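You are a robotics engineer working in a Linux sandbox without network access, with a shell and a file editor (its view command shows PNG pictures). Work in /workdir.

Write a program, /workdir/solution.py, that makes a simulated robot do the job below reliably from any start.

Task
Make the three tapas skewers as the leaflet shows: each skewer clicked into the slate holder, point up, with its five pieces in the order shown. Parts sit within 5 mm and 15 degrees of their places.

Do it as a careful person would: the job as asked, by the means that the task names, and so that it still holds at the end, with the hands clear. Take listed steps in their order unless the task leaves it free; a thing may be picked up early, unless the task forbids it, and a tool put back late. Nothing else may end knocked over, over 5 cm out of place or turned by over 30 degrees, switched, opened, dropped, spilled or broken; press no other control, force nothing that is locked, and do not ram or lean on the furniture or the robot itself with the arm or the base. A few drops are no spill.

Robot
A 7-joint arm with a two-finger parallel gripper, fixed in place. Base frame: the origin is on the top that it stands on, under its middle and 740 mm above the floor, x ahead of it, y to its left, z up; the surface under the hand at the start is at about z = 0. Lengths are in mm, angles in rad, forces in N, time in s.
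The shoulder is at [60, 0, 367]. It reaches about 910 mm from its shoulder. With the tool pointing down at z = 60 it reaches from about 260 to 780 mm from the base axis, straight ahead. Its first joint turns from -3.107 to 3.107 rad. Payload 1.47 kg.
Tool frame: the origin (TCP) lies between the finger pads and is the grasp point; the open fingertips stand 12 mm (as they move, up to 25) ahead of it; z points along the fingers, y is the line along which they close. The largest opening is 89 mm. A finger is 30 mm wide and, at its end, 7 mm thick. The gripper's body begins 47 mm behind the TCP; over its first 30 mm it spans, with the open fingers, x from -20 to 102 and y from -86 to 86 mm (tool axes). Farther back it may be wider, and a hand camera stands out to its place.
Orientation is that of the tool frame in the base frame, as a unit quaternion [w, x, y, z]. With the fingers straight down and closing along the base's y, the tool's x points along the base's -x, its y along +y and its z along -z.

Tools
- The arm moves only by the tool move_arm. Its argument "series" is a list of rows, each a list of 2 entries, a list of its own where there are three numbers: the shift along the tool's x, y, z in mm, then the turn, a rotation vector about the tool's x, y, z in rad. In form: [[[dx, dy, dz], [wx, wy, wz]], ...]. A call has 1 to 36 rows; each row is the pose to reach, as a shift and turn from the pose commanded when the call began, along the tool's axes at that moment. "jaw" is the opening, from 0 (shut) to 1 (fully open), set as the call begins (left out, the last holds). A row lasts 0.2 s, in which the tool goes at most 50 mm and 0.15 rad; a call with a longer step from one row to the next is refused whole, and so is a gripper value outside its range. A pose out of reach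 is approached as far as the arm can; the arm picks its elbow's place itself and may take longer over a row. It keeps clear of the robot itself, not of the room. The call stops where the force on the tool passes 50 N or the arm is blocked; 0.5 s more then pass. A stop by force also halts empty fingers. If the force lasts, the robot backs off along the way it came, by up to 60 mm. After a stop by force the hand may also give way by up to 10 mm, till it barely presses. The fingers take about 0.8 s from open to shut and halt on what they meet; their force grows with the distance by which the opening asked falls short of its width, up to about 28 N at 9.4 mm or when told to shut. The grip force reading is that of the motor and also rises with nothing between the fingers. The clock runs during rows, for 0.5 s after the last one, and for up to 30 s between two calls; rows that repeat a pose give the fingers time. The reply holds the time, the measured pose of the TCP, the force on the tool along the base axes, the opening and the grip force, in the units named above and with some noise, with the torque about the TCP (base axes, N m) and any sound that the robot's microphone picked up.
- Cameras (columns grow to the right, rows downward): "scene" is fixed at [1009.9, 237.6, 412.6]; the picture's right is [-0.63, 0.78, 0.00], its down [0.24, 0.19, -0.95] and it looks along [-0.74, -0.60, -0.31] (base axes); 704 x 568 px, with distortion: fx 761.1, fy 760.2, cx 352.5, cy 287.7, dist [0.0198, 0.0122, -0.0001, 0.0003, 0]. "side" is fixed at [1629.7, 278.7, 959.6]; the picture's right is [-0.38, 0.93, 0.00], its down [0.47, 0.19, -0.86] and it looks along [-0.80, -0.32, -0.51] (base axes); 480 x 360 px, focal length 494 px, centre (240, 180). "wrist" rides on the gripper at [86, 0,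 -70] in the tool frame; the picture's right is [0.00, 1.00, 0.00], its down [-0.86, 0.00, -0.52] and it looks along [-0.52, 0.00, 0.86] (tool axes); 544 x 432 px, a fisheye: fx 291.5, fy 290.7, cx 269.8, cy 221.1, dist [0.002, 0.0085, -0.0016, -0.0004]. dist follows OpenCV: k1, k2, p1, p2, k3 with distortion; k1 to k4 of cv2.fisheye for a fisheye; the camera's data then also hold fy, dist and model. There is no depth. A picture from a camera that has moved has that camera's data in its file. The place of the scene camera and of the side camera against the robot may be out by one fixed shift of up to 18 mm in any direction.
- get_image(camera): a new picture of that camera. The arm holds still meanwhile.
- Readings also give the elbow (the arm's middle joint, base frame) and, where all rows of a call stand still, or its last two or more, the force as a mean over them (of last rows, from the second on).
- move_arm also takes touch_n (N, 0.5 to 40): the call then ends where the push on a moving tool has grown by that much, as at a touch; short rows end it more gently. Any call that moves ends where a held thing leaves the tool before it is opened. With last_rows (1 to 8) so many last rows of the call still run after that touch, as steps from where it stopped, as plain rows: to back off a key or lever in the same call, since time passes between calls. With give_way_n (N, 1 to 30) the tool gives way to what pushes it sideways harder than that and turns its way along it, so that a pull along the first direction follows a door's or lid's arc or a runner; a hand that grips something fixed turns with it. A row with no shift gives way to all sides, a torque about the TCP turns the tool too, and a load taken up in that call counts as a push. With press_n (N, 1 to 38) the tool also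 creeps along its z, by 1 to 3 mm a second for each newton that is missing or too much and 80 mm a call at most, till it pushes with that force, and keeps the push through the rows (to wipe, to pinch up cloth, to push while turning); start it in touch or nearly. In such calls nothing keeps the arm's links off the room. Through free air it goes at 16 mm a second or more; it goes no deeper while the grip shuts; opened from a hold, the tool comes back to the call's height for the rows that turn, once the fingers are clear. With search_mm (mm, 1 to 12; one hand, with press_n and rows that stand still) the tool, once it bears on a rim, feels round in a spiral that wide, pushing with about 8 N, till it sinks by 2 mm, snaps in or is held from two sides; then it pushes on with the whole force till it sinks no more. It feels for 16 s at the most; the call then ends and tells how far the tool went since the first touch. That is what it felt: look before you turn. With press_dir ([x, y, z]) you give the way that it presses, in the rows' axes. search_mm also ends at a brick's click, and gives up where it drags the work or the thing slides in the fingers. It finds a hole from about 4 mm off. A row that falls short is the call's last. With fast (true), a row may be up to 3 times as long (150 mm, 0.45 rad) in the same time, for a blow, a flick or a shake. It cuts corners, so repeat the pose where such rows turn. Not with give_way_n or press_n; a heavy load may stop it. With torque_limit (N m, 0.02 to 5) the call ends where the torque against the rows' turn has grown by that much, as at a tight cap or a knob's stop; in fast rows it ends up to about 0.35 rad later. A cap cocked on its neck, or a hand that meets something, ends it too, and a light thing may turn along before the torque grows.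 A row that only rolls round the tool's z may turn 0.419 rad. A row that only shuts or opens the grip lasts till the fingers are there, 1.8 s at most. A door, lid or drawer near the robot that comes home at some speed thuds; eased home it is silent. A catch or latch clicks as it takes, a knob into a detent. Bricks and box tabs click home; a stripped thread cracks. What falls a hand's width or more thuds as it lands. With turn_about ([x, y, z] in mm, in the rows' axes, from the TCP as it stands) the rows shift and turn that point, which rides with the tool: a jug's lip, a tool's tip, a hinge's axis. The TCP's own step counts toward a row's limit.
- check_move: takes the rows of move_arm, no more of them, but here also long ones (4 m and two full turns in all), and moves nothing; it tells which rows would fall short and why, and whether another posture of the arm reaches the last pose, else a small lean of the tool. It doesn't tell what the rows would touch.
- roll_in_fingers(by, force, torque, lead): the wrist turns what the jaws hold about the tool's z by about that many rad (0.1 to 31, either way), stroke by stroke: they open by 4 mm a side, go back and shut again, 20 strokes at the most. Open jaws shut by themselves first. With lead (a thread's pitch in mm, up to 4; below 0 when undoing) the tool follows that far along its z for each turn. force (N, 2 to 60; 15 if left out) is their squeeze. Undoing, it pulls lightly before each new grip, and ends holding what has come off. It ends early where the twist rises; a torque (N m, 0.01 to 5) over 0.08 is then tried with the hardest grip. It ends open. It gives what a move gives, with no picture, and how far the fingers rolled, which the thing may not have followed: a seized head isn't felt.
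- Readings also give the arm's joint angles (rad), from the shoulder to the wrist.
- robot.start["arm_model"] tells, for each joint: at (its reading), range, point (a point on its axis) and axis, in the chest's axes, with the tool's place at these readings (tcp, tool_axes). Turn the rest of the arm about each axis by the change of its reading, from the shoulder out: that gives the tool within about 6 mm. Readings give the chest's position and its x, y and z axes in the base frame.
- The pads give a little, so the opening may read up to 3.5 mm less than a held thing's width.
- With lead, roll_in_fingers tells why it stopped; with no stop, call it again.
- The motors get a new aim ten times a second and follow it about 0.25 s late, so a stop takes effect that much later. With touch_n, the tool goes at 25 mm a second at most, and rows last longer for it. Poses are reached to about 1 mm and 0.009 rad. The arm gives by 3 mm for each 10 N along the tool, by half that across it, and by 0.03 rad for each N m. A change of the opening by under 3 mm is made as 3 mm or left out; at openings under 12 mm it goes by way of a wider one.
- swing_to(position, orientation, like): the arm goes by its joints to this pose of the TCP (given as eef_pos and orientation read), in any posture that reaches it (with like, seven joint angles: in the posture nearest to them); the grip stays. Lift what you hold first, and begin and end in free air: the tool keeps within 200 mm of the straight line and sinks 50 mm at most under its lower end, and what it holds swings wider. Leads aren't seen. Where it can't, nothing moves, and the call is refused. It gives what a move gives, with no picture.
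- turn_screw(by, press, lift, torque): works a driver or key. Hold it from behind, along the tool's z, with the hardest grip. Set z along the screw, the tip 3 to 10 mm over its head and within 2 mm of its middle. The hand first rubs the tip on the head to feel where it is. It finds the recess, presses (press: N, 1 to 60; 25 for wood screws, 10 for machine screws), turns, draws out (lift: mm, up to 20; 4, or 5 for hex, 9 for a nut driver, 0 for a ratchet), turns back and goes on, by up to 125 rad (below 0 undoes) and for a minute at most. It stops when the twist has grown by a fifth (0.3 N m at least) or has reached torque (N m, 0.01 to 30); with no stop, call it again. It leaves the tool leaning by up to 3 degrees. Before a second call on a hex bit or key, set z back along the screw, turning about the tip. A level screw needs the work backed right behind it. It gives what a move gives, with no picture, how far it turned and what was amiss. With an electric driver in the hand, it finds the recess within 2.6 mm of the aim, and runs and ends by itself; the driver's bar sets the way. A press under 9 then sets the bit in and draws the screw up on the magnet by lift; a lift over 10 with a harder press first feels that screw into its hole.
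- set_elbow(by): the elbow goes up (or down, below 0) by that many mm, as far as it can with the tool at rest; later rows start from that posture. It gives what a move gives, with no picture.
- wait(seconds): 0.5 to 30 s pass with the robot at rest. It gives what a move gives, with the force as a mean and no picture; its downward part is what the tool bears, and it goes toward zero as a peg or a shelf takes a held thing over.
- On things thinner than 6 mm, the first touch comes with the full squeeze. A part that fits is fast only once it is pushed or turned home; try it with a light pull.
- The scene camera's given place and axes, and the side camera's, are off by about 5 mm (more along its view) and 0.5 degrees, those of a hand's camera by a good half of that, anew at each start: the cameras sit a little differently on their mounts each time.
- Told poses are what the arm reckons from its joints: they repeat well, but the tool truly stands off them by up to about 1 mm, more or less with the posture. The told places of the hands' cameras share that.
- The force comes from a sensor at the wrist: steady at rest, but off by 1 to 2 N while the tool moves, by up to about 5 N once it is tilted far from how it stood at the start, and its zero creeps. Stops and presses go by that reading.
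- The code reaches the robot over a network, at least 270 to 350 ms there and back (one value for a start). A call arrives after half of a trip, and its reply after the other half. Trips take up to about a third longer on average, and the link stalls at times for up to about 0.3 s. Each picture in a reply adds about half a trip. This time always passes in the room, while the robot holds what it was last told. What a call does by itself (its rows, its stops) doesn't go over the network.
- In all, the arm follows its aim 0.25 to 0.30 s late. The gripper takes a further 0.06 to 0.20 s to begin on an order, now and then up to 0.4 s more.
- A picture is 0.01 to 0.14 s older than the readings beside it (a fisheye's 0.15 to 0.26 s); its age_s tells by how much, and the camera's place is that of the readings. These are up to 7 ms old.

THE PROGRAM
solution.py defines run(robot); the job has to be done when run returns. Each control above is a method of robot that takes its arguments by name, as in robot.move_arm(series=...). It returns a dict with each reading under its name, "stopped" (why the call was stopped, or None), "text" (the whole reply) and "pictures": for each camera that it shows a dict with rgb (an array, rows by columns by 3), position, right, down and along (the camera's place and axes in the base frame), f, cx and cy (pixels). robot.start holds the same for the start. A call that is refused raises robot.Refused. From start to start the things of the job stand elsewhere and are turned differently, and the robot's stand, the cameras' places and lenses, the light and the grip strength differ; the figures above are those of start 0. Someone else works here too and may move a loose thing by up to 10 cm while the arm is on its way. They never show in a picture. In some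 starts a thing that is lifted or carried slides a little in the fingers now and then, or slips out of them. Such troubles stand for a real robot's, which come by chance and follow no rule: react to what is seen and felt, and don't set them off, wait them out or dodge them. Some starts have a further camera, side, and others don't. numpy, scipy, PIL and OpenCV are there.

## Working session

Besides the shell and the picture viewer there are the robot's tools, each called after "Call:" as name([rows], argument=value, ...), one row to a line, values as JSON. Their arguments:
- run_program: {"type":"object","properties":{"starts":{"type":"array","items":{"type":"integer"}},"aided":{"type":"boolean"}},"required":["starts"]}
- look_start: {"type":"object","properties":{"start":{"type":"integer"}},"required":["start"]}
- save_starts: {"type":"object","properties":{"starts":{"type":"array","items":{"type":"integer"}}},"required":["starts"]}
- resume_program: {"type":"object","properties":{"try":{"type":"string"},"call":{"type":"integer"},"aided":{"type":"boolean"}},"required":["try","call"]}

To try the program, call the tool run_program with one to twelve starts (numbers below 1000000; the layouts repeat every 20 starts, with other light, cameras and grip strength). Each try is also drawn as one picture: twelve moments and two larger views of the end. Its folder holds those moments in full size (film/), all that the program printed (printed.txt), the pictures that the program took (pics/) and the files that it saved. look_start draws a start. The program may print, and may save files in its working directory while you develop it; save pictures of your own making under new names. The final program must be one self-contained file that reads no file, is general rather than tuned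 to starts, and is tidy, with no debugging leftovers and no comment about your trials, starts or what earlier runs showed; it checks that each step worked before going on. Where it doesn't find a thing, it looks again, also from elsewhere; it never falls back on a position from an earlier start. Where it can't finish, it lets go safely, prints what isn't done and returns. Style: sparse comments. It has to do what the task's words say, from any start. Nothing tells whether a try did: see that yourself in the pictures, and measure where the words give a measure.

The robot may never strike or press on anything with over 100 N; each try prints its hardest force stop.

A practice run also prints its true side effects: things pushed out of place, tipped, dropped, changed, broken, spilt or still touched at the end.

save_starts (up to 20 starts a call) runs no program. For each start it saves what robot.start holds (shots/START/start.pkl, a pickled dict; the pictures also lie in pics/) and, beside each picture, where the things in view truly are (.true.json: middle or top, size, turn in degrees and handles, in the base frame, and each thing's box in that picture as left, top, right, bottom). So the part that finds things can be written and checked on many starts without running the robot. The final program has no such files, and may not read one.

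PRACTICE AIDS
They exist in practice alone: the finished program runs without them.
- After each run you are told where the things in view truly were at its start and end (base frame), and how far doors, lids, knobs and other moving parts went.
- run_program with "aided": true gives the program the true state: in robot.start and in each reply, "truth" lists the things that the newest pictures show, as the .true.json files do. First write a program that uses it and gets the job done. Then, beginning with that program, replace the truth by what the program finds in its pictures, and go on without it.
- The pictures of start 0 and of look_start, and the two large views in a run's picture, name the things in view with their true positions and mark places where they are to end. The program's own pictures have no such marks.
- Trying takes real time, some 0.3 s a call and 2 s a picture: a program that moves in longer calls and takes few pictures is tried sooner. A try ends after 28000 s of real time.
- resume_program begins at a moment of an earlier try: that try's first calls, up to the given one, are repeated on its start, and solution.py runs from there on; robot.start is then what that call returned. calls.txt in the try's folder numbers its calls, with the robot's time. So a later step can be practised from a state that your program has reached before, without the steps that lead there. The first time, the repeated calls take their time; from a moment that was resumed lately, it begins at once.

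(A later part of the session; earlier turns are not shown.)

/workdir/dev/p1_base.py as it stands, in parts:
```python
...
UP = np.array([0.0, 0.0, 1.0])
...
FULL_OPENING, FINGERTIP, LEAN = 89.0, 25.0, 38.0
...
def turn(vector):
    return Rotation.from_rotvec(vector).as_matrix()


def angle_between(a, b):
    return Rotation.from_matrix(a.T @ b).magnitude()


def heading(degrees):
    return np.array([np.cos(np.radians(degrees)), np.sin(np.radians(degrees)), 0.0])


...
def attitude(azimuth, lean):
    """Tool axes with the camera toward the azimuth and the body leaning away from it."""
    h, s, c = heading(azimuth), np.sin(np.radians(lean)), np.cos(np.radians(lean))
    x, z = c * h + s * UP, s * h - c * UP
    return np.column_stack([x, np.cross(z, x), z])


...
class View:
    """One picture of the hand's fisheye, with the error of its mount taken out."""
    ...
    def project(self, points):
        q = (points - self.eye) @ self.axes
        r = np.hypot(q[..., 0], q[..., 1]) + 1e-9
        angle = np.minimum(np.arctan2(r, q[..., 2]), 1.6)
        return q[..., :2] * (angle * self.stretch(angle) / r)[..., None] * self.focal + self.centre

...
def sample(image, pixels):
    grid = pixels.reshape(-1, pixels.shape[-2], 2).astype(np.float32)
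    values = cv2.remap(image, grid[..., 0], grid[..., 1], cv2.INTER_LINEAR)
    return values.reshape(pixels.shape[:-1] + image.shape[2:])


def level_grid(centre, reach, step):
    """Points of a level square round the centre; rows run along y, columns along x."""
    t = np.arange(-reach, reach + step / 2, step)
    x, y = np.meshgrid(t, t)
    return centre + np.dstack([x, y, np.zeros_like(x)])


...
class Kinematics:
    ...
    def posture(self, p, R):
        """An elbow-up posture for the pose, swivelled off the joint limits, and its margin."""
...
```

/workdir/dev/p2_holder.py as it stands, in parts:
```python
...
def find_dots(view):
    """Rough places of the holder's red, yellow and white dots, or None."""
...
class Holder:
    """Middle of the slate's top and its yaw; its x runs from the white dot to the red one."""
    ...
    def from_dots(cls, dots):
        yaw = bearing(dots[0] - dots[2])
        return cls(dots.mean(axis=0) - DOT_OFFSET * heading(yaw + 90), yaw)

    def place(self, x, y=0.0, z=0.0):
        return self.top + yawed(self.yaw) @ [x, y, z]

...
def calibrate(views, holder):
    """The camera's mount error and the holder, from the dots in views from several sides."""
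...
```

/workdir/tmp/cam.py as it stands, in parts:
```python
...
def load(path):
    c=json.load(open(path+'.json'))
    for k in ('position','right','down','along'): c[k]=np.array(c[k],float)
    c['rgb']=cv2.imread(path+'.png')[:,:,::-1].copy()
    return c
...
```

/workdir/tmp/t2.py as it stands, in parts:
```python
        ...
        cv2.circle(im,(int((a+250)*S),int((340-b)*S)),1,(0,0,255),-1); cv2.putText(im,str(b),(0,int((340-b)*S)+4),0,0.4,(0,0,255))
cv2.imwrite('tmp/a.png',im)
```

```bash
cd /workdir && cat > dev/p3_arm.py <<'E'


class Pose:
    """The hand by its pinch point (level with the pads' lowest corner), azimuth and lean."""

    def __init__(self, point, azimuth, lean=LEAN):
        self.point, self.azimuth, self.lean = np.array(point, float), azimuth, lean
        self.R = attitude(azimuth, lean)
        x = -13 * np.clip(lean / LEAN, -1, 1)
        self.p = self.point - self.R @ [x, 0, FINGERTIP] + UP * (15 - abs(x)) * abs(self.R[2, 0])

    def at(self, z):
        return Pose([*self.point[:2], z], self.azimuth, self.lean)

    def shifted(self, by):
        return Pose(self.point + by, self.azimuth, self.lean)

    def toward(self, goal, step):
        by, azimuth, lean = goal.point - self.point, goal.azimuth - self.azimuth, goal.lean - self.lean
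        n = int(np.ceil(max(np.linalg.norm(by) / step, np.hypot(azimuth, lean) / 7.0, 1e-6)))
        return [Pose(self.point + by * t, self.azimuth + azimuth * t, self.lean + lean * t)
                for t in np.arange(1, n + 1) / n]


class Arm:
    def __init__(self, robot):
        self.robot, self.model, self.mount, self.pose = robot, Kinematics(robot.start), np.zeros(6), None
        self.read(robot.start)
        self.aim = self.p, self.R

    def read(self, reply):
        self.p, self.R = np.array(reply["eef_pos"]), Rotation.from_quat(np.roll(reply["orientation"], -1)).as_matrix()
        self.q, self.force = np.array(reply["joint angles"]), np.array(reply["wrist_force"])
        self.opening, self.squeeze = reply["opening"], reply["grasp_force"]
        self.stopped, self.text = reply["stopped"] or "", reply["text"]

    def rows(self, frames):
        p, R = self.aim
        return [[(R.T @ (to - p)).tolist(), Rotation.from_matrix(R.T @ axes).as_rotvec().tolist()]
                for to, axes in frames]

    def follow(self, frames, width=None, **options):
        """Runs the frames; the aim is kept by dead reckoning, as readings are noisier."""
        if width is not None:
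            options["jaw"] = float(np.clip(width / FULL_OPENING, 0, 1))
        for i in range(0, len(frames), 36):
            part = frames[i:i + 36]
            self.read(self.robot.move_arm(series=self.rows(part), **options))
            p, R = part[-1]
            if self.stopped or np.linalg.norm(self.p - p) > 3 or angle_between(self.R, R) > 0.03:
                self.aim = self.p, self.R
                return False
            self.aim = p + 0.2 * (self.p - p), R @ turn(0.2 * Rotation.from_matrix(R.T @ self.R).as_rotvec())
        return True

    def go(self, *goals, step=40.0, **options):
        poses = [self.pose]
        for goal in goals:
            poses += poses[-1].toward(goal, step)
        arrived = self.follow([(pose.p, pose.R) for pose in poses[1:] + poses[-1:]], **options)
        near = poses[-1] if arrived else min(poses, key=lambda pose: np.linalg.norm(pose.p - self.p)
                                             + 200 * angle_between(pose.R, self.R))
        self.pose = near if arrived else near.shifted(self.p - near.p)
        return arrived

    def grip(self, width):
        return self.follow([self.aim] * 3, width)

    def swing(self, pose):
        q, _ = self.model.posture(pose.p, pose.R)
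        orientation = np.roll(Rotation.from_matrix(pose.R).as_quat(), 1)
        self.read(self.robot.swing_to(position=pose.p.tolist(), orientation=orientation.tolist(), like=q.tolist()))
        self.aim, self.pose = (pose.p, pose.R), pose

    def look(self):
        picture = self.robot.get_image(camera="wrist")["pictures"]["wrist"]
        return View(picture, self.p, self.R, self.opening, self.mount)
E
sed -i 's/^FULL_OPENING = 89.0/FULL_OPENING, FINGERTIP, LEAN = 89.0, 25.0, 38.0/' dev/p1_base.py
cat > dev/dbg.py <<'E'


import pickle as _pickle, time as _time
np.set_printoptions(precision=1, suppress=True, linewidth=200)
_LOG = open("log.txt", "w")
_META, _TAG, _TRUTH = [], [""], {}
_STD = ('time_s', 'eef_pos', 'orientation', 'wrist_force', 'wrist_torque', 'opening', 'grasp_force', 'joint angles',
        'elbow', 'chest position', 'chest axes', "joints allow a turn about the tool's z of")


def note(*a):
    print(*a, file=_LOG)
    _LOG.flush()


def tag(*a):
    _TAG[0] = " ".join(str(x) for x in a)
    note("##", _TAG[0])


class _Spy:
    def __init__(self, robot):
        self._r, self.start, self.n, self.last = robot, robot.start, 0, robot.start

    def __getattr__(self, name):
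        def call(**kw):
            try:
                r = getattr(self._r, name)(**kw)
            except self._r.Refused as e:
                note("REFUSED", name, e)
                raise
            self.n += 1
            if name == "get_image":
                _META.append(dict(tag=_TAG[0], cam=kw["camera"], truth=r.get("truth"), p=self.last["eef_pos"],
                                  quat=self.last["orientation"], opening=self.last["opening"], n=self.n))
                _pickle.dump(_META, open("meta.pkl", "wb"))
                if r.get("truth") is not None:
                    _TRUTH["now"] = r["truth"]
                note(self.n, "pic", len(_META) - 1, kw["camera"])
            elif name == "check_move":
                note(self.n, "check", {k: v for k, v in r.items() if k in ("text", "stopped")}, list(r))
            else:
                self.last = r
                extra = [l for l in r["text"].split("\n") if l.split(":")[0] not in _STD]
                note(self.n, name[:5], len(kw.get("series", [])), {k: np.round(v, 2).tolist() for k, v in kw.items() if k not in ("series", "like", "orientation", "position")} or "",
                     "t", r["time_s"], "p", r["eef_pos"], "F", r["wrist_force"], "o", r["opening"], r["grasp_force"],
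                     "q", np.array(r["joint angles"]), r["stopped"] or "", extra or "")
            return r
        return getattr(self._r, name) if name == "Refused" else call


_run = run


def run(robot):
    _run(_Spy(robot))
E
cat > dev/e6.py <<'E'


def run(robot):
    arm = Arm(robot)
    rise = max(350 - arm.p[2], 1)
    n = int(np.ceil(rise / 40))
    arm.follow([(arm.p + UP * rise * k / n, arm.R) for k in range(1, n + 1)], FULL_OPENING)
    base = arm.model.points[0] * [1, 1, 0]
    dots = None
    for facing in (-45, 0, -90, 45, 90):
        tag("search", facing)
        arm.swing(Pose(base + 380 * heading(facing) + 320 * UP, facing + 110, 30))
        view = arm.look()
        dots = find_dots(view)
        if dots is not None:
            break
    holder = Holder.from_dots(dots)
    front = holder.yaw + 90
    views = [view]
    for x, y, z, az, lean in ((0, -40, 260, 0, 5), (200, 0, 250, -40, 38), (60, 20, 200, -80, 20), (0, 0, 185, 0, 38),
                              (-150, -20, 250, -40, 38), (-250, -40, 250, 0, 30), (260, -20, 250, -60, 30)):
        tag("survey", x, y)
        goal = Pose(holder.place(x, y, z), front + az, lean)
        poses = arm.pose.toward(goal, 40)
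        if len(views) in (1, 6):
            robot.check_move(series=arm.rows([(p.p, p.R) for p in poses]))
        ok = arm.go(goal)
        note(ok, arm.p - goal.p, arm.model.posture(goal.p, goal.R))
        views.append(arm.look())
    try:
        mount, holder = calibrate(views, holder)
        note("cal", mount * [1e3, 1e3, 1e3, 1, 1, 1], holder.top, holder.yaw)
    except Trouble as e:
        note("TROUBLE", e)
    robot.check_move(series=[[[0, 0, 0], [0, 0, 0]], [[0, 600, 0], [0, 0, 0]], [[0, 0, 0], [0, 0, 3]], [[0, 0, 0], [0, 0, -2.0]]])
E
cat dev/p1_base.py dev/p2_holder.py dev/p3_arm.py dev/e6.py dev/dbg.py > solution.py; python -c "import ast;ast.parse(open('solution.py').read())"
```

```text
(no output)
```

Call:
run_program(starts=[3,9], aided=true)

```text
start 3: the program ran to its end; ended at 32 s after 20 calls; force stops 0; side effects: none; picture: runs/007_start3/film.png
truly, at the start (base frame, mm): slate skewer holder middle [325.0, -330.0, 16.0], turned 180.0 degrees; gherkin chunk middle [147.0, -370.0, 12.0], turned 112.0 degrees; pearl onion middle [521.0, -222.0, 14.0], turned 180.0 degrees; cherry tomato middle [112.0, -441.0, 16.0], turned -43.0 degrees; black olive middle [523.0, -285.0, 15.0], turned 180.0 degrees; green olive middle [429.0, -458.0, 13.0], turned -2.0 degrees; chorizo slice middle [127.0, -295.0, 10.0], turned 180.0 degrees; cheese cube middle [121.0, -230.0, 12.0], turned 180.0 degrees; green olive middle [595.0, -350.0, 17.0], turned -163.0 degrees; cheese cube middle [53.0, -230.0, 12.0], turned -163.0 degrees; cherry tomato middle [60.0, -430.0, 16.0], turned -163.0 degrees; chorizo slice middle [59.0, -295.0, 10.0], turned -163.0 degrees; pearl onion middle [589.0, -222.0, 14.0], turned -163.0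 degrees; gherkin chunk middle [61.0, -365.0, 12.0], turned -163.0 degrees; green olive middle [659.0, -350.0, 17.0], turned -146.0 degrees; black olive middle [597.0, -285.0, 15.0], turned -163.0 degrees
truly, at the end (base frame, mm): slate skewer holder middle [325.0, -330.0, 16.0], turned 180.0 degrees; gherkin chunk middle [147.0, -370.0, 12.0], turned 112.0 degrees; pearl onion middle [521.0, -222.0, 14.0], turned 180.0 degrees; cherry tomato middle [112.0, -441.0, 16.0], turned -43.0 degrees; black olive middle [523.0, -285.0, 15.0], turned 180.0 degrees; green olive middle [429.0, -458.0, 13.0], turned -2.0 degrees; chorizo slice middle [127.0, -295.0, 10.0], turned 180.0 degrees; cheese cube middle [121.0, -230.0, 12.0], turned 180.0 degrees; green olive middle [595.0, -350.0, 17.0], turned -163.0 degrees; cheese cube middle [53.0, -230.0, 12.0], turned -163.0 degrees; cherry tomato middle [60.0, -430.0, 16.0], turned -163.0 degrees; chorizo slice middle [59.0, -295.0, 10.0], turned -163.0 degrees; pearl onion middle [589.0, -222.0, 14.0], turned -163.0 degrees; gherkin chunk middle [61.0, -365.0, 12.0], turned -163.0 degrees; green olive middle [659.0, -350.0, 17.0], turned -146.0 degrees; black olive middle [597.0, -285.0, 15.0], turned -163.0 degrees

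start 9: the program ran to its end; ended at 44 s after 24 calls; force stops 0; side effects: none; picture: runs/007_start9/film.png
truly, at the start (base frame, mm): slate skewer holder middle [175.0, -330.0, 16.0], turned 180.0 degrees; gherkin chunk middle [19.0, -467.0, 12.0], turned 19.0 degrees; pearl onion middle [371.0, -222.0, 14.0], turned 180.0 degrees; cherry tomato middle [198.0, -453.0, 12.0], turned 5.0 degrees; black olive middle [373.0, -285.0, 15.0], turned 180.0 degrees; green olive middle [375.0, -350.0, 17.0], turned 180.0 degrees; chorizo slice middle [-23.0, -295.0, 10.0], turned 180.0 degrees; cheese cube middle [-29.0, -230.0, 12.0], turned 180.0 degrees; green olive middle [445.0, -350.0, 17.0], turned -163.0 degrees; cheese cube middle [-97.0, -230.0, 12.0], turned -163.0 degrees; cherry tomato middle [-90.0, -430.0, 16.0], turned -163.0 degrees; chorizo slice middle [-91.0, -295.0, 10.0], turned -163.0 degrees; pearl onion middle [439.0, -222.0, 14.0], turned -163.0 degrees; gherkin chunk middle [-89.0, -365.0, 12.0], turned -163.0 degrees; green olive middle [509.0, -350.0, 17.0], turned -146.0 degrees; black olive middle [447.0, -285.0, 15.0], turned -163.0 degrees
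truly, at the end (base frame, mm): slate skewer holder middle [175.0, -330.0, 16.0], turned 180.0 degrees; gherkin chunk middle [19.0, -467.0, 12.0], turned 19.0 degrees; pearl onion middle [371.0, -222.0, 14.0], turned 180.0 degrees; cherry tomato middle [198.0, -453.0, 12.0], turned 5.0 degrees; black olive middle [373.0, -285.0, 15.0], turned 180.0 degrees; green olive middle [375.0, -350.0, 17.0], turned 180.0 degrees; chorizo slice middle [-23.0, -295.0, 10.0], turned 180.0 degrees; cheese cube middle [-29.0, -230.0, 12.0], turned 180.0 degrees; green olive middle [445.0, -350.0, 17.0], turned -163.0 degrees; cheese cube middle [-97.0, -230.0, 12.0], turned -163.0 degrees; cherry tomato middle [-90.0, -430.0, 16.0], turned -163.0 degrees; chorizo slice middle [-91.0, -295.0, 10.0], turned -163.0 degrees; pearl onion middle [439.0, -222.0, 14.0], turned -163.0 degrees; gherkin chunk middle [-89.0, -365.0, 12.0], turned -163.0 degrees; green olive middle [509.0, -350.0, 17.0], turned -146.0 degrees; black olive middle [447.0, -285.0, 15.0], turned -163.0 degrees
```

```bash
cd /workdir; cut -c1-600 runs/007_start3/log.txt; cut -c1-300 runs/007_start9/log.txt | grep -v "^##\|pic"; ls runs/007_start9 runs/007_start9/pics; cat > tmp/mo.py <<'E'
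import sys,glob,cv2,numpy as np
# mo.py run cols scale idx...
run,cols,sc=sys.argv[1],int(sys.argv[2]),float(sys.argv[3])
fs=sorted(f for f in glob.glob(f'runs/{run}/pics/*.png') if not f.split('/')[-1].startswith('000'))
idx=[int(a) for a in sys.argv[4:]] or range(len(fs))
ims=[]
for i in idx:
    im=cv2.resize(cv2.imread(fs[i]),(int(544*sc),int(432*sc)),interpolation=cv2.INTER_AREA); cv2.putText(im,str(i),(4,16),0,0.6,(0,255,255),2); ims.append(im)
while len(ims)%cols: ims.append(ims[0]*0)
cv2.imwrite('tmp/a.png',np.vstack([np.hstack(ims[i:i+cols]) for i in range(0,len(ims),cols)]))
E
python tmp/mo.py 007_start9 3 1
```

```text
1 move_ 1 {'jaw': 1.0} t 0.9 p [291.2, -336.3, 350.2] F [-0.1, 0.0, -0.1] o 88.8 0.1 q [-1.1 -0.2  0.1  2.2  0.   1.2  2.2]  
## search -45
2 swing 0  t 7.0 p [327.6, -272.2, 349.2] F [-0.4, -0.2, -0.2] o 88.8 0.1 q [-1.1 -0.1  0.1  2.1  0.4  1.5 -2.3]  
3 pic 0 wrist
## survey 0 -40
4 check {'stopped': None, 'text': 'every row is in reach'} ['stopped', 'text', 'every row is in reach', 'truth', 'pictures']
5 move_ 7  t 10.2 p [327.5, -367.5, 318.5] F [-0.3, 0.0, 0.1] o 88.8 0.1 q [-1.1  0.   0.1  2.   0.1  1.2 -2.6]  
True [-0.1  0.3  0.3] (array([-1. ,  0. ,  0. ,  2. ,  0.1,  1.2, -2.6]), np.float64(0.4848059219356684))
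6 pic 1 wrist
## survey 200 0
7 move_ 9  t 13.4 p [523.5, -329.9, 310.6] F [-0.5, -0.2, -0.3] o 88.8 0.1 q [-1.   0.4  0.2  1.6  0.6  1.3 -1.9]  
True [-0.3 -0.8 -0.3] (array([-1. ,  0.4,  0.1,  1.6,  0.6,  1.3, -2. ]), np.float64(1.0806428692228676))
8 pic 2 wrist
## survey 60 20
9 move_ 8  t 16.4 p [385.3, -306.5, 260.0] F [-0.2, -0.2, 0.1] o 88.8 0.1 q [-1.  -0.1  0.2  2.4  0.5  0.7 -1.4]  
True [ 0.5  0.5 -0.6] (array([-0.9, -0.1,  0.1,  2.4,  0.5,  0.7, -1.4]), np.float64(0.6042944956721699))
10 pic 3 wrist
## survey 0 0
11 move_ 13  t 20.6 p [327.4, -332.6, 246.2] F [-0.2, -0.3, 0.0] o 88.8 0.1 q [-1.2  0.4  0.1  1.8  0.3  1.6 -2.7]  
True [ 0.2 -0.2  0.3] (array([-1.6,  0.5,  0.6,  1.8,  0.1,  1.5, -2.6]), np.float64(0.4945618214617604))
12 pic 4 wrist
## survey -150 -20
13 move_ 7  t 23.4 p [173.9, -352.3, 310.9] F [-0.4, -0.2, -0.1] o 88.8 0.1 q [-1.4  0.1 -0.1  2.1  0.4  1.6 -2.5]  
True [-0.2  0.6 -0. ] (array([-1.6,  0.1,  0.1,  2.1,  0.4,  1.6, -2.5]), np.float64(0.518657106224043))
14 pic 5 wrist
## survey -250 -40
15 check {'stopped': None, 'text': 'every row is in reach'} ['stopped', 'text', 'every row is in reach', 'truth', 'pictures']
16 move_ 7  t 26.8 p [77.3, -373.9, 310.7] F [0.1, -0.4, -0.3] o 88.8 0.1 q [-2.   0.2  0.5  1.9 -0.   1.6 -3.1]  
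True [-0.3 -0.3 -0.5] (array([-2.8,  0.8,  1.6,  1.9, -0.5,  1.8, -2.5]), np.float64(0.29152846652568654))
17 pic 6 wrist
## survey 260 -20
18 move_ 14  t 30.9 p [584.9, -345.2, 310.9] F [-0.1, -0.3, 0.2] o 88.8 0.0 q [-1.3  0.5  0.7  1.6  0.2  0.9 -1.4]  
True [ 0.7  1.1 -0.3] (array([-0.9,  0.4,  0.1,  1.6,  0.5,  1. , -1.5]), np.float64(0.8945909648289739))
19 pic 7 wrist
cal [-2.8  2.1  4.3 -1.1  0.8 -4.1] [ 325.2 -329.3   32.9] -0.011169869683690525
20 check {'stopped': None, 'text': 'would fall short: row 2, 3 (row 2: the arm is stretched; short by 472.0 mm and 0.0 rad; another posture of the arm reaches the last pose)'} ['stopped', 'text', 'would fall short', 'truth', 'pictures']
1 move_ 2 {'jaw': 1.0} t 1.2 p [490.6, -208.7, 350.4] F [-0.3, 0.2, -0.1] o 88.7 0.1 q [-0.4  0.  -0.   2.   0.   1.2  2.7]  
2 swing 0  t 8.1 p [327.2, -271.5, 349.0] F [0.7, -1.2, 0.2] o 88.7 0.1 q [-1.1 -0.1  0.   2.1  0.4  1.5 -2.3]  
4 swing 0  t 11.6 p [441.4, -4.2, 349.4] F [0.5, -1.4, 0.5] o 88.7 0.0 q [-0.4 -0.1  0.1  2.1  0.4  1.5 -2.3]  
6 swing 0  t 15.9 p [57.1, -381.0, 349.7] F [0.5, -0.6, -0.2] o 88.7 0.0 q [-1.8 -0.1 -0.   2.1  0.4  1.5 -2.3]  
9 move_ 12  t 20.5 p [174.7, -371.3, 318.9] F [-0.2, -0.2, -0.1] o 88.7 0.1 q [-1.6 -0.2  0.3  2.3  0.1  1.2 -2.9]  
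True [ 1.  -0.1  0.7] (array([-0.2, -0.4, -1. ,  2.2, -0.3,  1.2, -2.6]), np.float64(0.48426683817057103))
11 move_ 9  t 23.9 p [371.2, -336.6, 310.8] F [0.5, -1.7, 0.2] o 88.7 0.1 q [-1.4  0.2  0.3  2.   0.6  1.3 -2.2]  
True [ 0.4  0.2 -0.1] (array([-1.2,  0.2,  0.1,  2. ,  0.6,  1.4, -2.2]), np.float64(0.8481750094656997))
13 move_ 8  t 27.0 p [232.3, -311.8, 260.1] F [0.3, -0.3, 0.1] o 88.7 0.1 q [-1.6 -0.3  0.3  2.6  0.6  0.9 -1.8]  
True [ 0.  -0.1 -0.5] (array([-1.3, -0.3,  0.1,  2.6,  0.5,  0.9, -1.7]), np.float64(0.5466093439242892))
15 move_ 13  t 31.2 p [174.4, -336.0, 246.4] F [0.4, -1.8, 0.8] o 88.7 0.0 q [-1.6  0.3  0.3  2.   0.1  1.5 -2.9]  
True [ 0.3 -0.2  0.5] (array([-2.4,  0.6,  1.2,  2. , -0.2,  1.6, -2.6]), np.float64(0.4998660037525964))
17 move_ 7  t 34.1 p [20.3, -352.5, 310.4] F [0.8, -1.3, 0.6] o 88.7 0.0 q [-1.8  0.1 -0.   2.   0.3  1.7 -2.8]  
True [-0.3  0.5 -0.5] (array([-2.6,  0.2,  0.7,  2. ,  0.2,  1.6, -2.7]), np.float64(0.3595292968801762))
20 move_ 7  t 37.6 p [-76.2, -371.8, 310.9] F [0.8, -1.5, 0.5] o 88.7 0.0 q [-2.9  0.5  1.3  1.8 -0.4  1.7 -3.1]  
True [ 0.1 -0.2 -0.3] (array([-2.7,  1.7,  2.2,  1.7, -1.2,  2.6, -2.3]), np.float64(0.3268956329699604))
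22 move_ 14  t 42.7 p [430.3, -356.3, 310.9] F [0.1, -0.8, 0.1] o 88.7 0.1 q [-2.1  0.3  1.2  2.   0.3  0.9 -1.6]  
True [-0.5 -1.  -0.3] (array([-1.1,  0.1,  0.1,  2. ,  0.6,  1. , -1.8]), np.float64(0.9348424194436727))
cal [ 1.9 -0.2 -1.5  0.8  0.8 -2.9] [ 175.3 -330.4   32.7] -0.057217973103998745
runs/007_start9:
calls.txt
film
film.png
log.txt
meta.pkl
pics
printed.txt
solution.py

runs/007_start9/pics:
000_scene.json
000_scene.png
000_side.json
000_side.png
000_wrist.json
000_wrist.png
004_wrist.json
004_wrist.png
006_wrist.json
006_wrist.png
009_wrist.json
009_wrist.png
012_wrist.json
012_wrist.png
015_wrist.json
015_wrist.png
017_wrist.json
017_wrist.png
020_wrist.json
020_wrist.png
022_wrist.json
022_wrist.png
026_wrist.json
026_wrist.png
029_wrist.json
029_wrist.png
```

View /workdir/tmp/a.png

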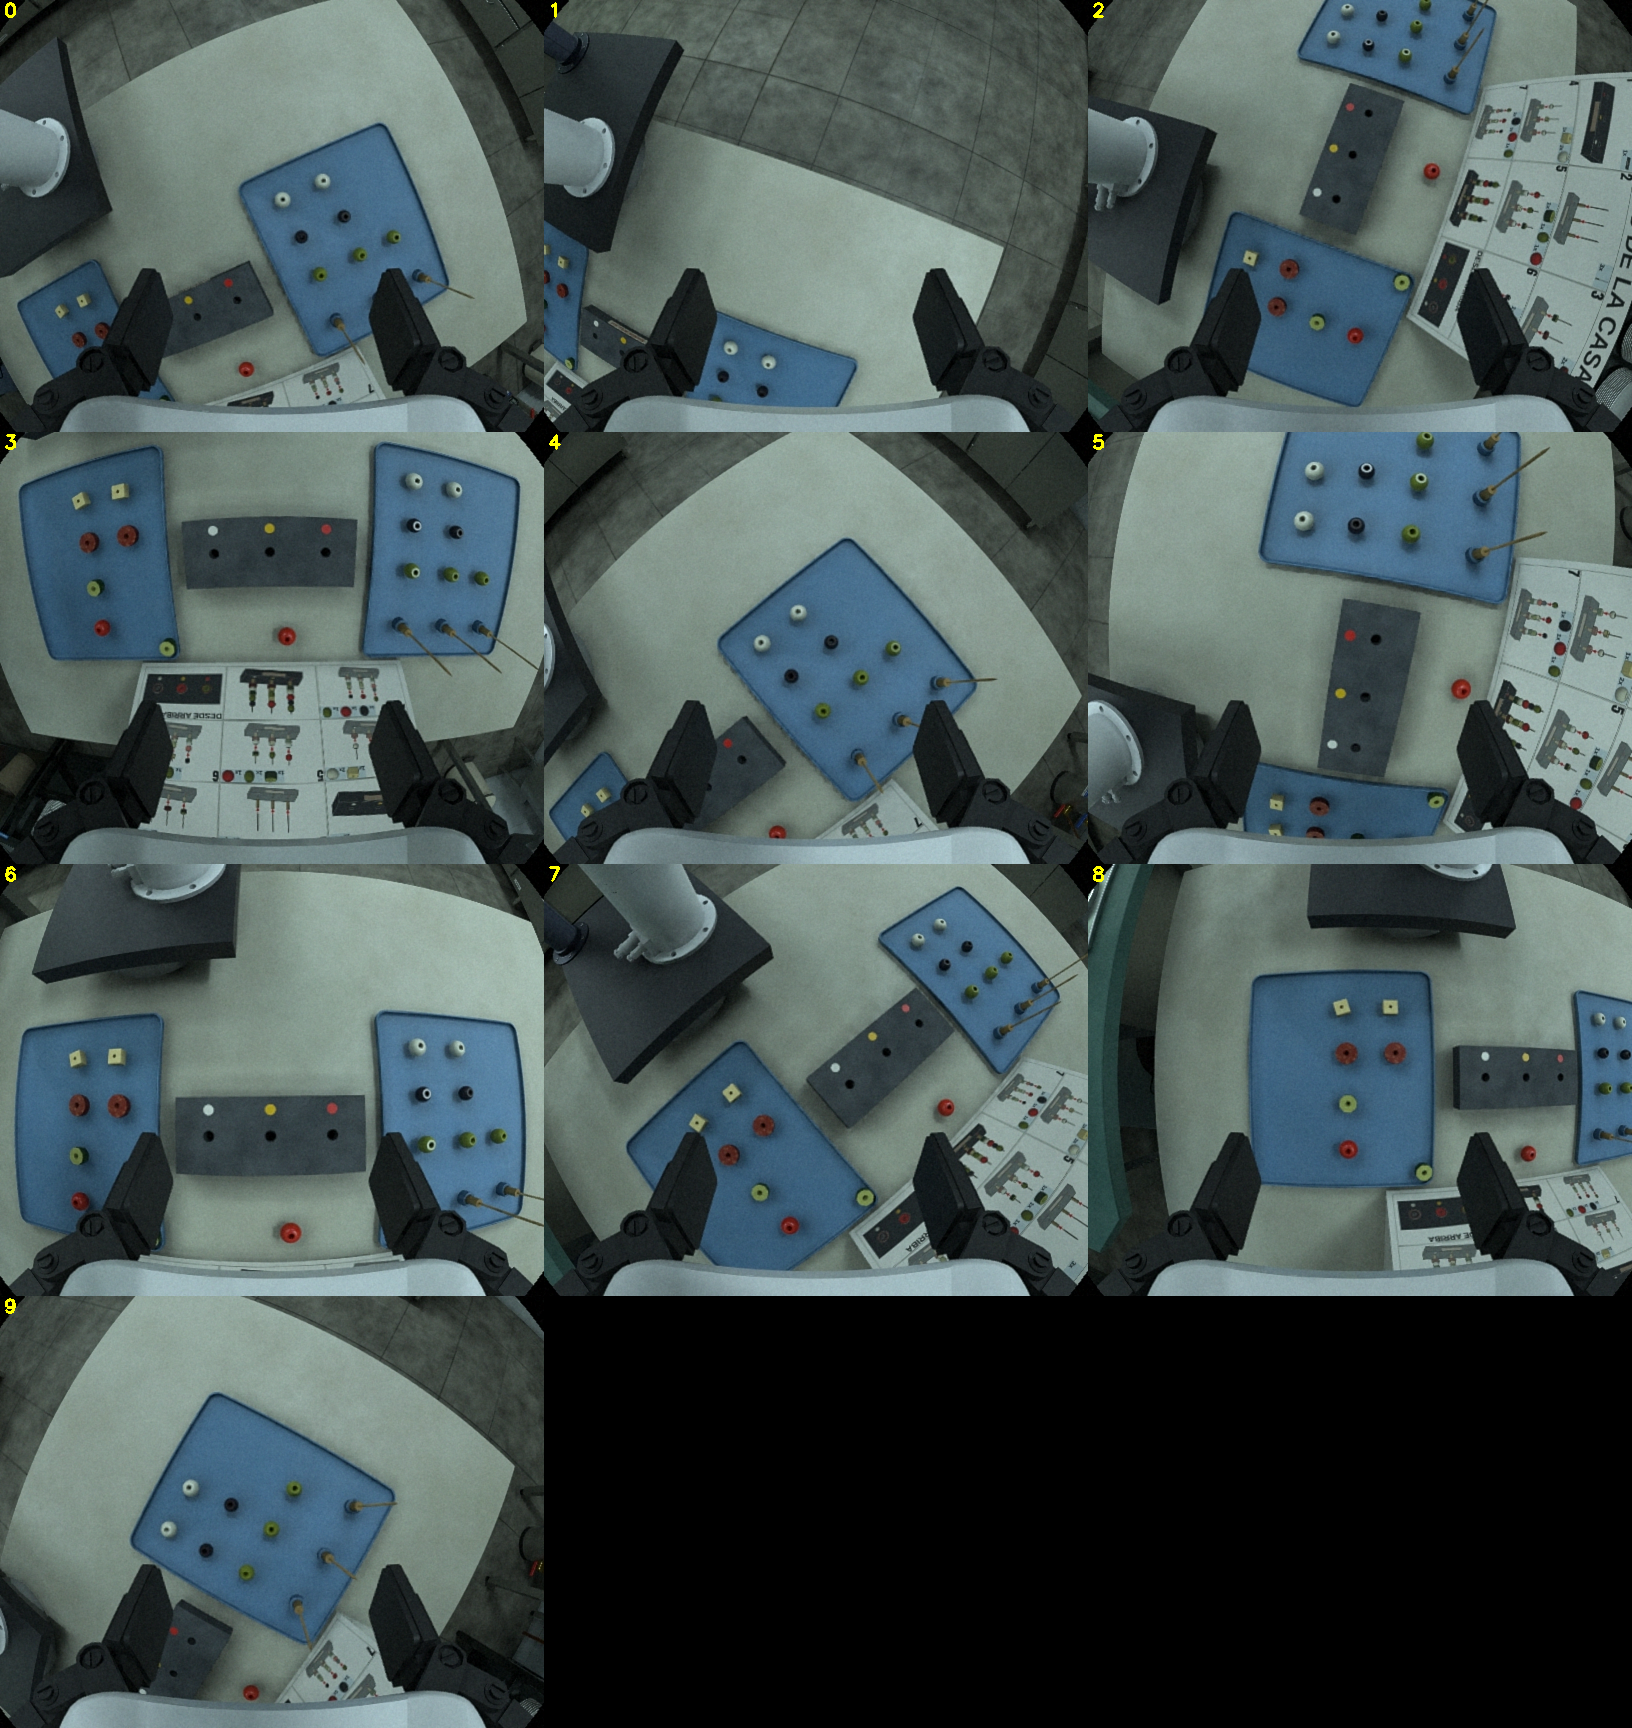

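```bash
cd /workdir && python - <<'E'
import cv2,numpy as np,json,glob
def crop(f,x,y,r,s=330,g=1.0):
    im=cv2.imread(f); im=cv2.getRectSubPix(im,(2*r,2*r),(float(x),float(y)))
    im=(255*(im/255.)**g).astype(np.uint8)
    return cv2.resize(im,(s,s),interpolation=cv2.INTER_CUBIC)
R='runs/006_start0/pics/'
import os
fs=sorted(glob.glob(R+'*wrist.png')); print([os.path.basename(f)[:3] for f in fs])
row1=[crop(R+f'{n}_wrist.png',268,296,55,g=0.6) for n in ('113','140','166','191')]
row1.append(crop(fs[-4],268,296,55,g=0.6))
best={}
for s in range(20):
    for t in json.load(open(f'shots/{s}/pics/000_scene.true.json'))['things']:
        b=t['box']; w=b[2]-b[0]
        if 'slate' not in t['name'] and b[0]>5 and b[1]>5 and b[2]<690 and b[3]<550 and w>best.get(t['name'],(0,))[0]: best[t['name']]=(w,s,b,t['size'])
print(best)
c=[crop(f'shots/{s}/pics/000_scene.png',(b[0]+b[2])/2,(b[1]+b[3])/2,26,g=0.7) for w,s,b,_ in best.values()]
c+=[crop(sorted(glob.glob(R+'*scene.png'))[-1],385,300,60,g=0.7)]
c+=[crop(fs[-9],268,296,55,g=0.6),crop(fs[-5],268,296,55,g=0.6)]
cv2.imwrite('tmp/a.png',np.vstack([np.hstack(row1),np.hstack(c[:5]),np.hstack(c[5:10])]))
E
sed -n '/truth cheese/,$p' runs/006_start0/log.txt | grep truth | cut -c1-90 | tail -22
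```

```text
['098', '100', '105', '107', '110', '113', '116', '119', '122', '125', '128', '132', '134', '137', '140', '143', '145', '148', '151', '153', '158', '160', '163', '166', '169', '171', '174', '177', '179', '184', '186', '188', '191', '194', '196', '199', '202', '204', '209', '211', '213', '216', '219', '221']
{'gherkin chunk': (31, 9, [473, 467, 504, 498], [25.0, 25.0, 16.0]), 'pearl onion': (26, 1, [323, 462, 349, 488], [24.0, 24.0, 20.0]), 'cherry tomato': (32, 9, [540, 451, 572, 482], [27.0, 27.0, 24.0]), 'black olive': (23, 11, [259, 453, 282, 480], [21.0, 21.0, 22.0]), 'green olive': (26, 0, [163, 454, 189, 485], [23.0, 23.0, 26.0]), 'chorizo slice': (38, 17, [336, 474, 374, 506], [31.0, 31.0, 12.0]), 'cheese cube': (35, 17, [262, 486, 297, 521], [20.0, 20.0, 16.0])}
   truth cheese cube [71.0, -179.0, 12.0] -180.0 0
   truth cheese cube [72.0, -179.0, 237.0] -180.0 0
   truth cheese cube [275.0, -280.0, 191.0] 180.0 0
   truth cheese cube [275.0, -280.0, 78.0] 180.0 0
   truth cheese cube [275.0, -280.0, 74.0] -180.0 0
   truth pearl onion [472.0, -172.0, 14.0] 180.0 0
   truth pearl onion [473.0, -172.0, 238.0] 180.0 1
   truth pearl onion [206.0, -280.0, 192.0] -180.0 1
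   truth pearl onion [205.0, -280.0, 67.0] -180.0 0
   truth pearl onion [205.0, -280.0, 64.0] -180.0 0
   truth black olive [474.0, -235.0, 15.0] 180.0 0
   truth black olive [473.0, -235.0, 239.0] -180.0 0
   truth black olive [346.0, -281.0, 193.0] -180.0 0
   truth black olive [346.0, -281.0, 68.0] -179.0 1
   truth black olive [345.0, -281.0, 65.0] -179.0 0
   truth cherry tomato [61.0, -347.0, 16.0] 140.0 0
   truth cherry tomato [61.0, -348.0, 240.0] 141.0 0
   truth cherry tomato [346.0, -284.0, 195.0] -175.0 0
   truth cherry tomato [344.0, -280.0, 88.0] -157.0 0
```

View /workdir/tmp/a.png

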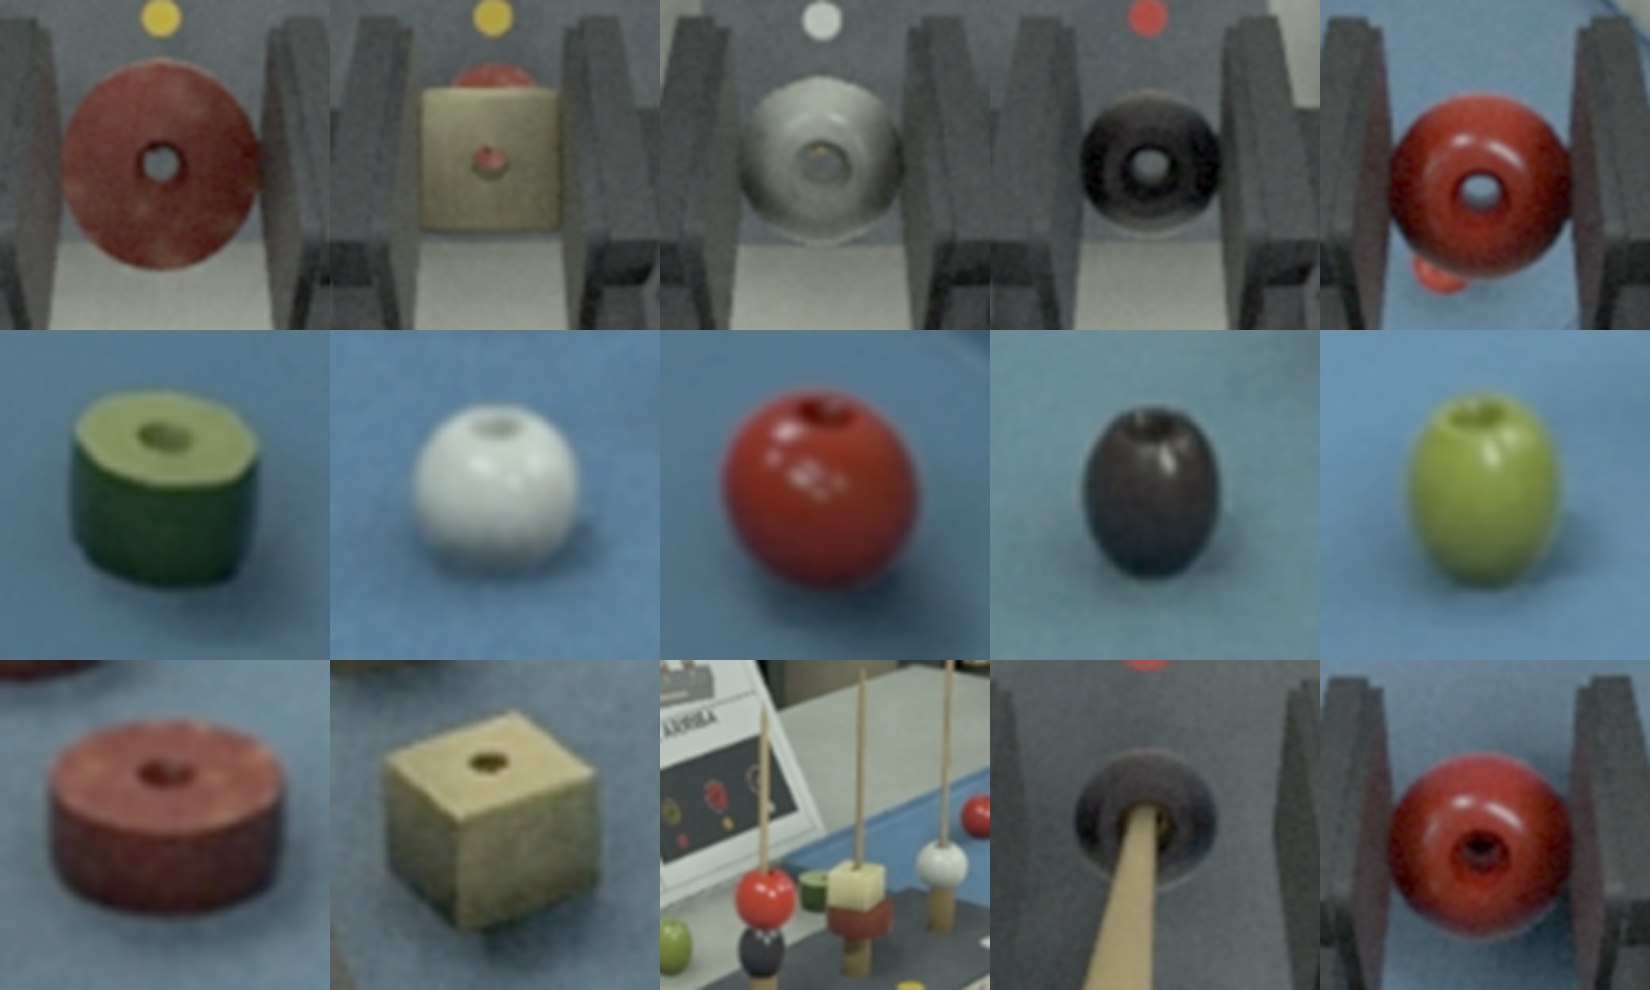

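```bash
cd /workdir && cat > tmp/env.py <<'E'
import sys,glob,time,json,pickle,os; sys.path.insert(0,'/workdir/tmp')
for _f in sorted(glob.glob('/workdir/dev/p[0-9]_*.py')): exec(compile(open(_f).read(),_f,'exec'))
from cam import load
def note(*a): pass
def tag(*a): pass
np.set_printoptions(precision=2,suppress=True,linewidth=200)
def quatR(q): return Rotation.from_quat(np.roll(q,-1)).as_matrix()
def runviews(run,mount=np.zeros(6),only=None):
    M=pickle.load(open(f'/workdir/runs/{run}/meta.pkl','rb'))
    fs=sorted(f for f in glob.glob(f'/workdir/runs/{run}/pics/*.png') if not os.path.basename(f).startswith('000'))
    fs=fs[len(fs)-len(M):]
    out=[]
    for i,(f,m) in enumerate(zip(fs,M)):
        if m['cam']!='wrist' or (only and not only(i,m)): continue
        v=View(load(f[:-4]),np.array(m['p']),quatR(m['quat']),m['opening'],mount); v.tag=m['tag']; v.truth=m['truth']; v.i=i; v.run=run; out.append(v)
    return out
def startview(s):
    d=pickle.load(open(f'/workdir/shots/{s}/start.pkl','rb'))
    v=View(d['pictures']['wrist'],np.array(d['eef_pos']),quatR(d['orientation']),d['opening'],np.zeros(6))
    v.truth=json.load(open(f'/workdir/shots/{s}/pics/000_wrist.true.json'))['things']; return v
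E
python - <<'E'
exec(open('tmp/env.py').read())
ims=[]
for s in range(20):
    v=startview(s); im=cv2.resize(v.rgb[:,:,::-1].astype(np.uint8),(326,259),interpolation=cv2.INTER_AREA); cv2.putText(im,str(s),(4,16),0,0.6,(0,255,255),2); ims.append(im)
cv2.imwrite('tmp/a.png',np.vstack([np.hstack(ims[i:i+5]) for i in range(0,20,5)]))
E
```

```text
(no output)
```

View /workdir/tmp/a.png

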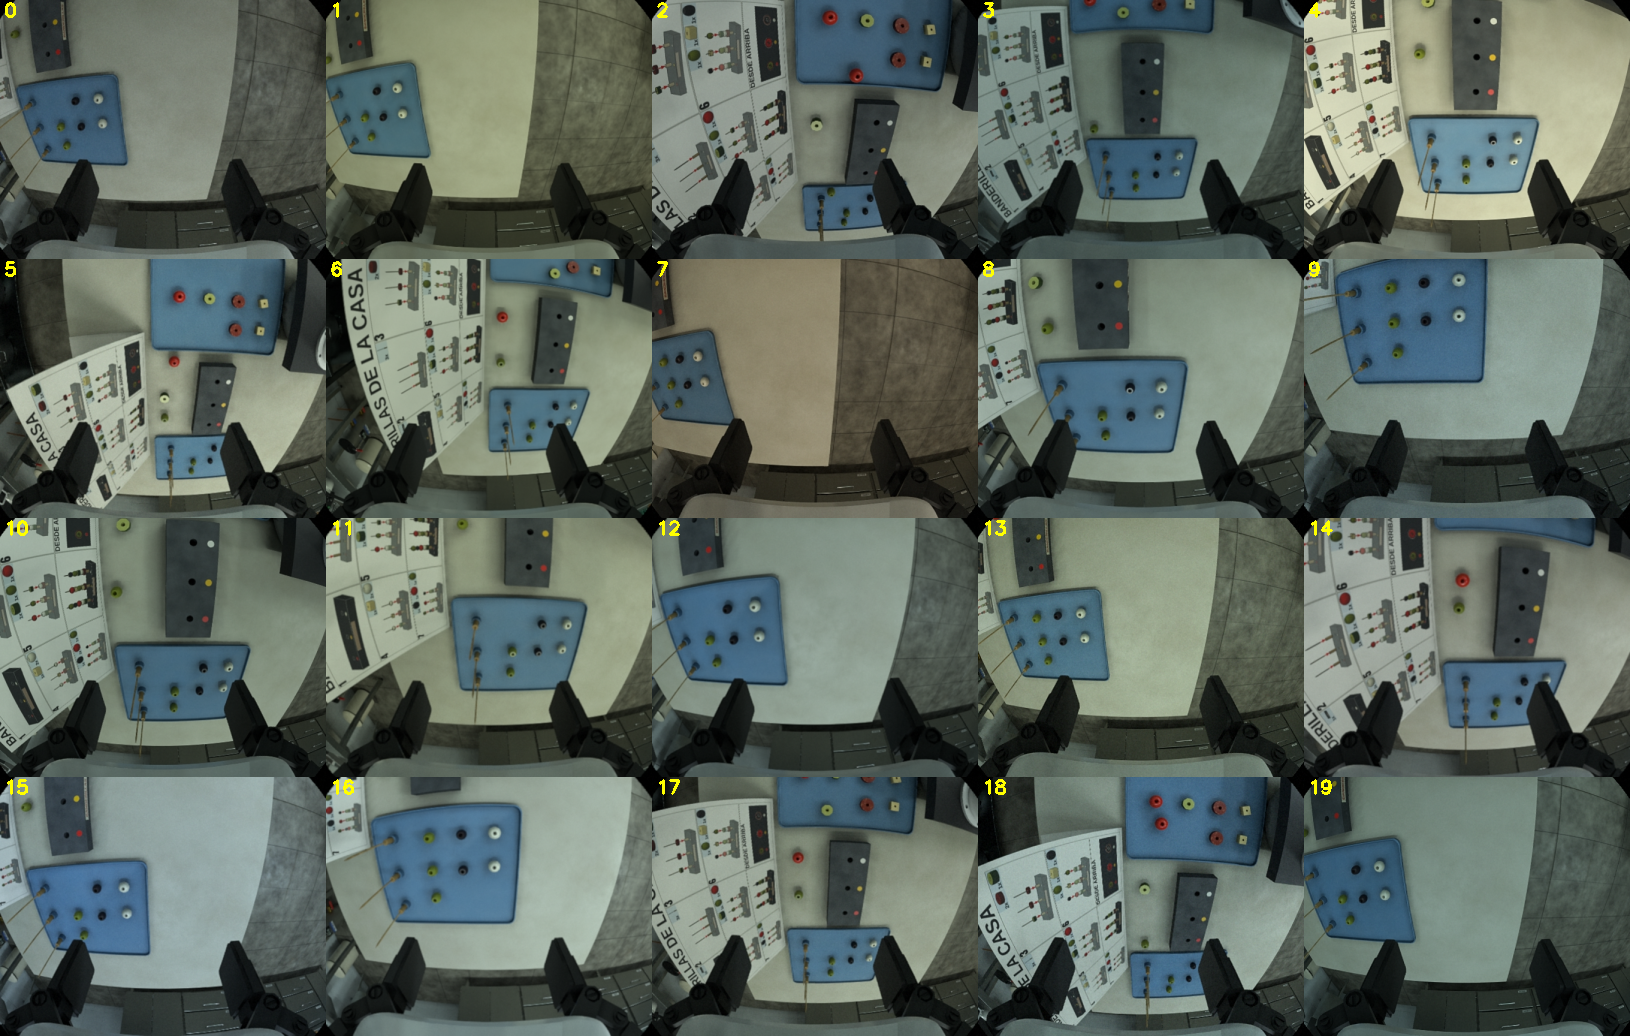

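```bash
cd /workdir && python - <<'E'
exec(open('tmp/env.py').read())
for run,H in (('007_start9',(175,-330)),('007_start3',(325,-330))):
    for v in [startview(int(run[9:]))]+runviews(run):
        g=level_grid(np.array([H[0],H[1]+90,0.]),25,5); px=v.project(g)
        c=np.median(sample(v.rgb,px).reshape(-1,3),0)
        g=level_grid(np.array([H[0]+235,H[1]+77,4.]),10,5); px=v.project(g)
        t=np.median(sample(v.rgb,px).reshape(-1,3),0)
        print(c,c/c[1],t,t/c)
SZ={'gherkin chunk':(12,16),'pearl onion':(12,20),'cherry tomato':(13,24),'black olive':(10,22),'green olive':(11,26),'chorizo slice':(15,12),'cheese cube':(10,16)}
D={k:[] for k in SZ}; tr=[]
V=[startview(s) for s in range(20)]+runviews('007_start9')+runviews('007_start3')
for v in V:
    H=[t['centre'] for t in v.truth if 'slate' in t['name']]
    if not H: continue
    H=H[0]
    g=level_grid(np.array([H[0]+40,H[1]+100,0.]),40,5); px=v.project(g); c=sample(v.rgb,px).reshape(-1,3); c=c[c.sum(1)>150]
    if len(c)<50: continue
    w=np.median(c,0)
    for t in v.truth:
        if t['name'] not in SZ: continue
        r,h=SZ[t['name']]; P=np.array(t['centre'])+[0,0,h*0.35]
        if v.eye[2]-P[2]<0.8*np.linalg.norm(v.eye-P): continue
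        a=np.linspace(0,6.28,16,endpoint=False); ring=P+np.c_[np.cos(a),np.sin(a),0*a]*r*0.58
        px=v.project(ring[None])
        if px.min()<10 or px[...,1].max()>262 or px[...,0].max()>530: continue
        c=np.median(sample(v.rgb,px)[0],0)/w
        D[t['name']].append(c)
for k,c in D.items():
    c=np.array(c); l=np.log(c+0.04); f=np.c_[l[:,0]-l[:,1],l[:,2]-(l[:,0]+l[:,1])/2,l[:,:2].mean(1)]
    print(k,len(c),np.median(c,0),'feat',np.median(f,0),'5%',np.percentile(f,5,0),'95%',np.percentile(f,95,0))
E
```

```text
[0. 0. 0.] [nan nan nan] [ 62.74  99.59 128.16] [inf inf inf]
[108.95 124.84 114.86] [0.87 1.   0.92] [ 67.38 103.16 131.75] [0.62 0.83 1.15]
[103.04 117.99 108.04] [0.87 1.   0.92] [ 60.07  99.09 130.06] [0.58 0.84 1.2 ]
[114.53 130.55 120.66] [0.88 1.   0.92] [ 73.35 109.05 137.03] [0.64 0.84 1.14]
[115.04 132.36 122.33] [0.87 1.   0.92] [ 75.12 111.81 139.06] [0.65 0.84 1.14]
[26.46 32.25 33.71] [0.82 1.   1.05] [ 65.11 102.02 129.3 ] [2.46 3.16 3.84]
[118.52 135.88 124.84] [0.87 1.   0.92] [ 78.08 116.   145.18] [0.66 0.85 1.16]
[129.19 147.88 136.28] [0.87 1.   0.92] [ 83.66 124.55 155.43] [0.65 0.84 1.14]
[119.38 136.32 126.14] [0.88 1.   0.93] [ 72.95 110.61 139.09] [0.61 0.81 1.1 ]
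[124.21 142.05 132.16] [0.87 1.   0.93] [ 73.88 112.15 140.92] [0.59 0.79 1.07]
[21.31 26.62 26.22] [0.8  1.   0.98] [ 62.14  99.55 127.31] [2.92 3.74 4.86]
[102.72 118.85 106.58] [0.86 1.   0.9 ] [ 58.    91.46 113.45] [0.56 0.77 1.06]
[108.09 124.91 111.44] [0.87 1.   0.89] [ 62.41  97.18 120.59] [0.58 0.78 1.08]
[113.88 131.99 118.21] [0.86 1.   0.9 ] [ 65.62 101.96 125.48] [0.58 0.77 1.06]
[26.5  32.7  32.42] [0.81 1.   0.99] [ 57.88  92.71 115.22] [2.18 2.84 3.55]
[118.86 137.14 122.69] [0.87 1.   0.89] [ 68.66 106.79 131.52] [0.58 0.78 1.07]
[103.75 119.95 107.04] [0.87 1.   0.89] [ 60.56  94.08 116.13] [0.58 0.78 1.09]
[110.72 127.69 114.63] [0.87 1.   0.9 ] [ 61.86  97.22 120.95] [0.56 0.76 1.06]
[115.84 133.97 120.82] [0.86 1.   0.9 ] [ 63.31 100.09 124.53] [0.55 0.75 1.03]
[18.94 23.88 22.59] [0.79 1.   0.95] [ 55.27  89.82 113.01] [2.92 3.76 5.  ]
gherkin chunk 17 [0.92 0.97 0.6 ] feat [-0.04 -0.41 -0.02] 5% [-0.05 -0.46 -0.13] 95% [-0.01 -0.15  0.19]
pearl onion 32 [1.19 1.2  1.25] feat [-0.01  0.04  0.21] 5% [-0.05  0.02 -0.03] 95% [0.   0.12 0.31]
cherry tomato 13 [0.92 0.31 0.26] feat [ 1.02 -0.62 -0.54] 5% [ 0.82 -0.75 -0.63] 95% [ 1.2  -0.42 -0.46]
black olive 27 [0.35 0.39 0.44] feat [-0.05  0.19 -0.86] 5% [-0.22  0.15 -1.54] 95% [-0.    0.32 -0.06]
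green olive 25 [0.64 0.72 0.44] feat [-0.08 -0.35 -0.33] 5% [-0.14 -0.71 -0.52] 95% [-0.05 -0.08 -0.02]
chorizo slice 17 [0.65 0.29 0.26] feat [ 0.72 -0.45 -0.73] 5% [ 0.58 -0.55 -0.78] 95% [ 0.8  -0.32 -0.62]
cheese cube 21 [1.16 1.07 0.82] feat [ 0.07 -0.28  0.14] 5% [ 0.05 -0.29  0.01] 95% [ 0.08 -0.24  0.22]<stdin>:8: RuntimeWarning: invalid value encountered in divide
<stdin>:8: RuntimeWarning: divide by zero encountered in divide
```

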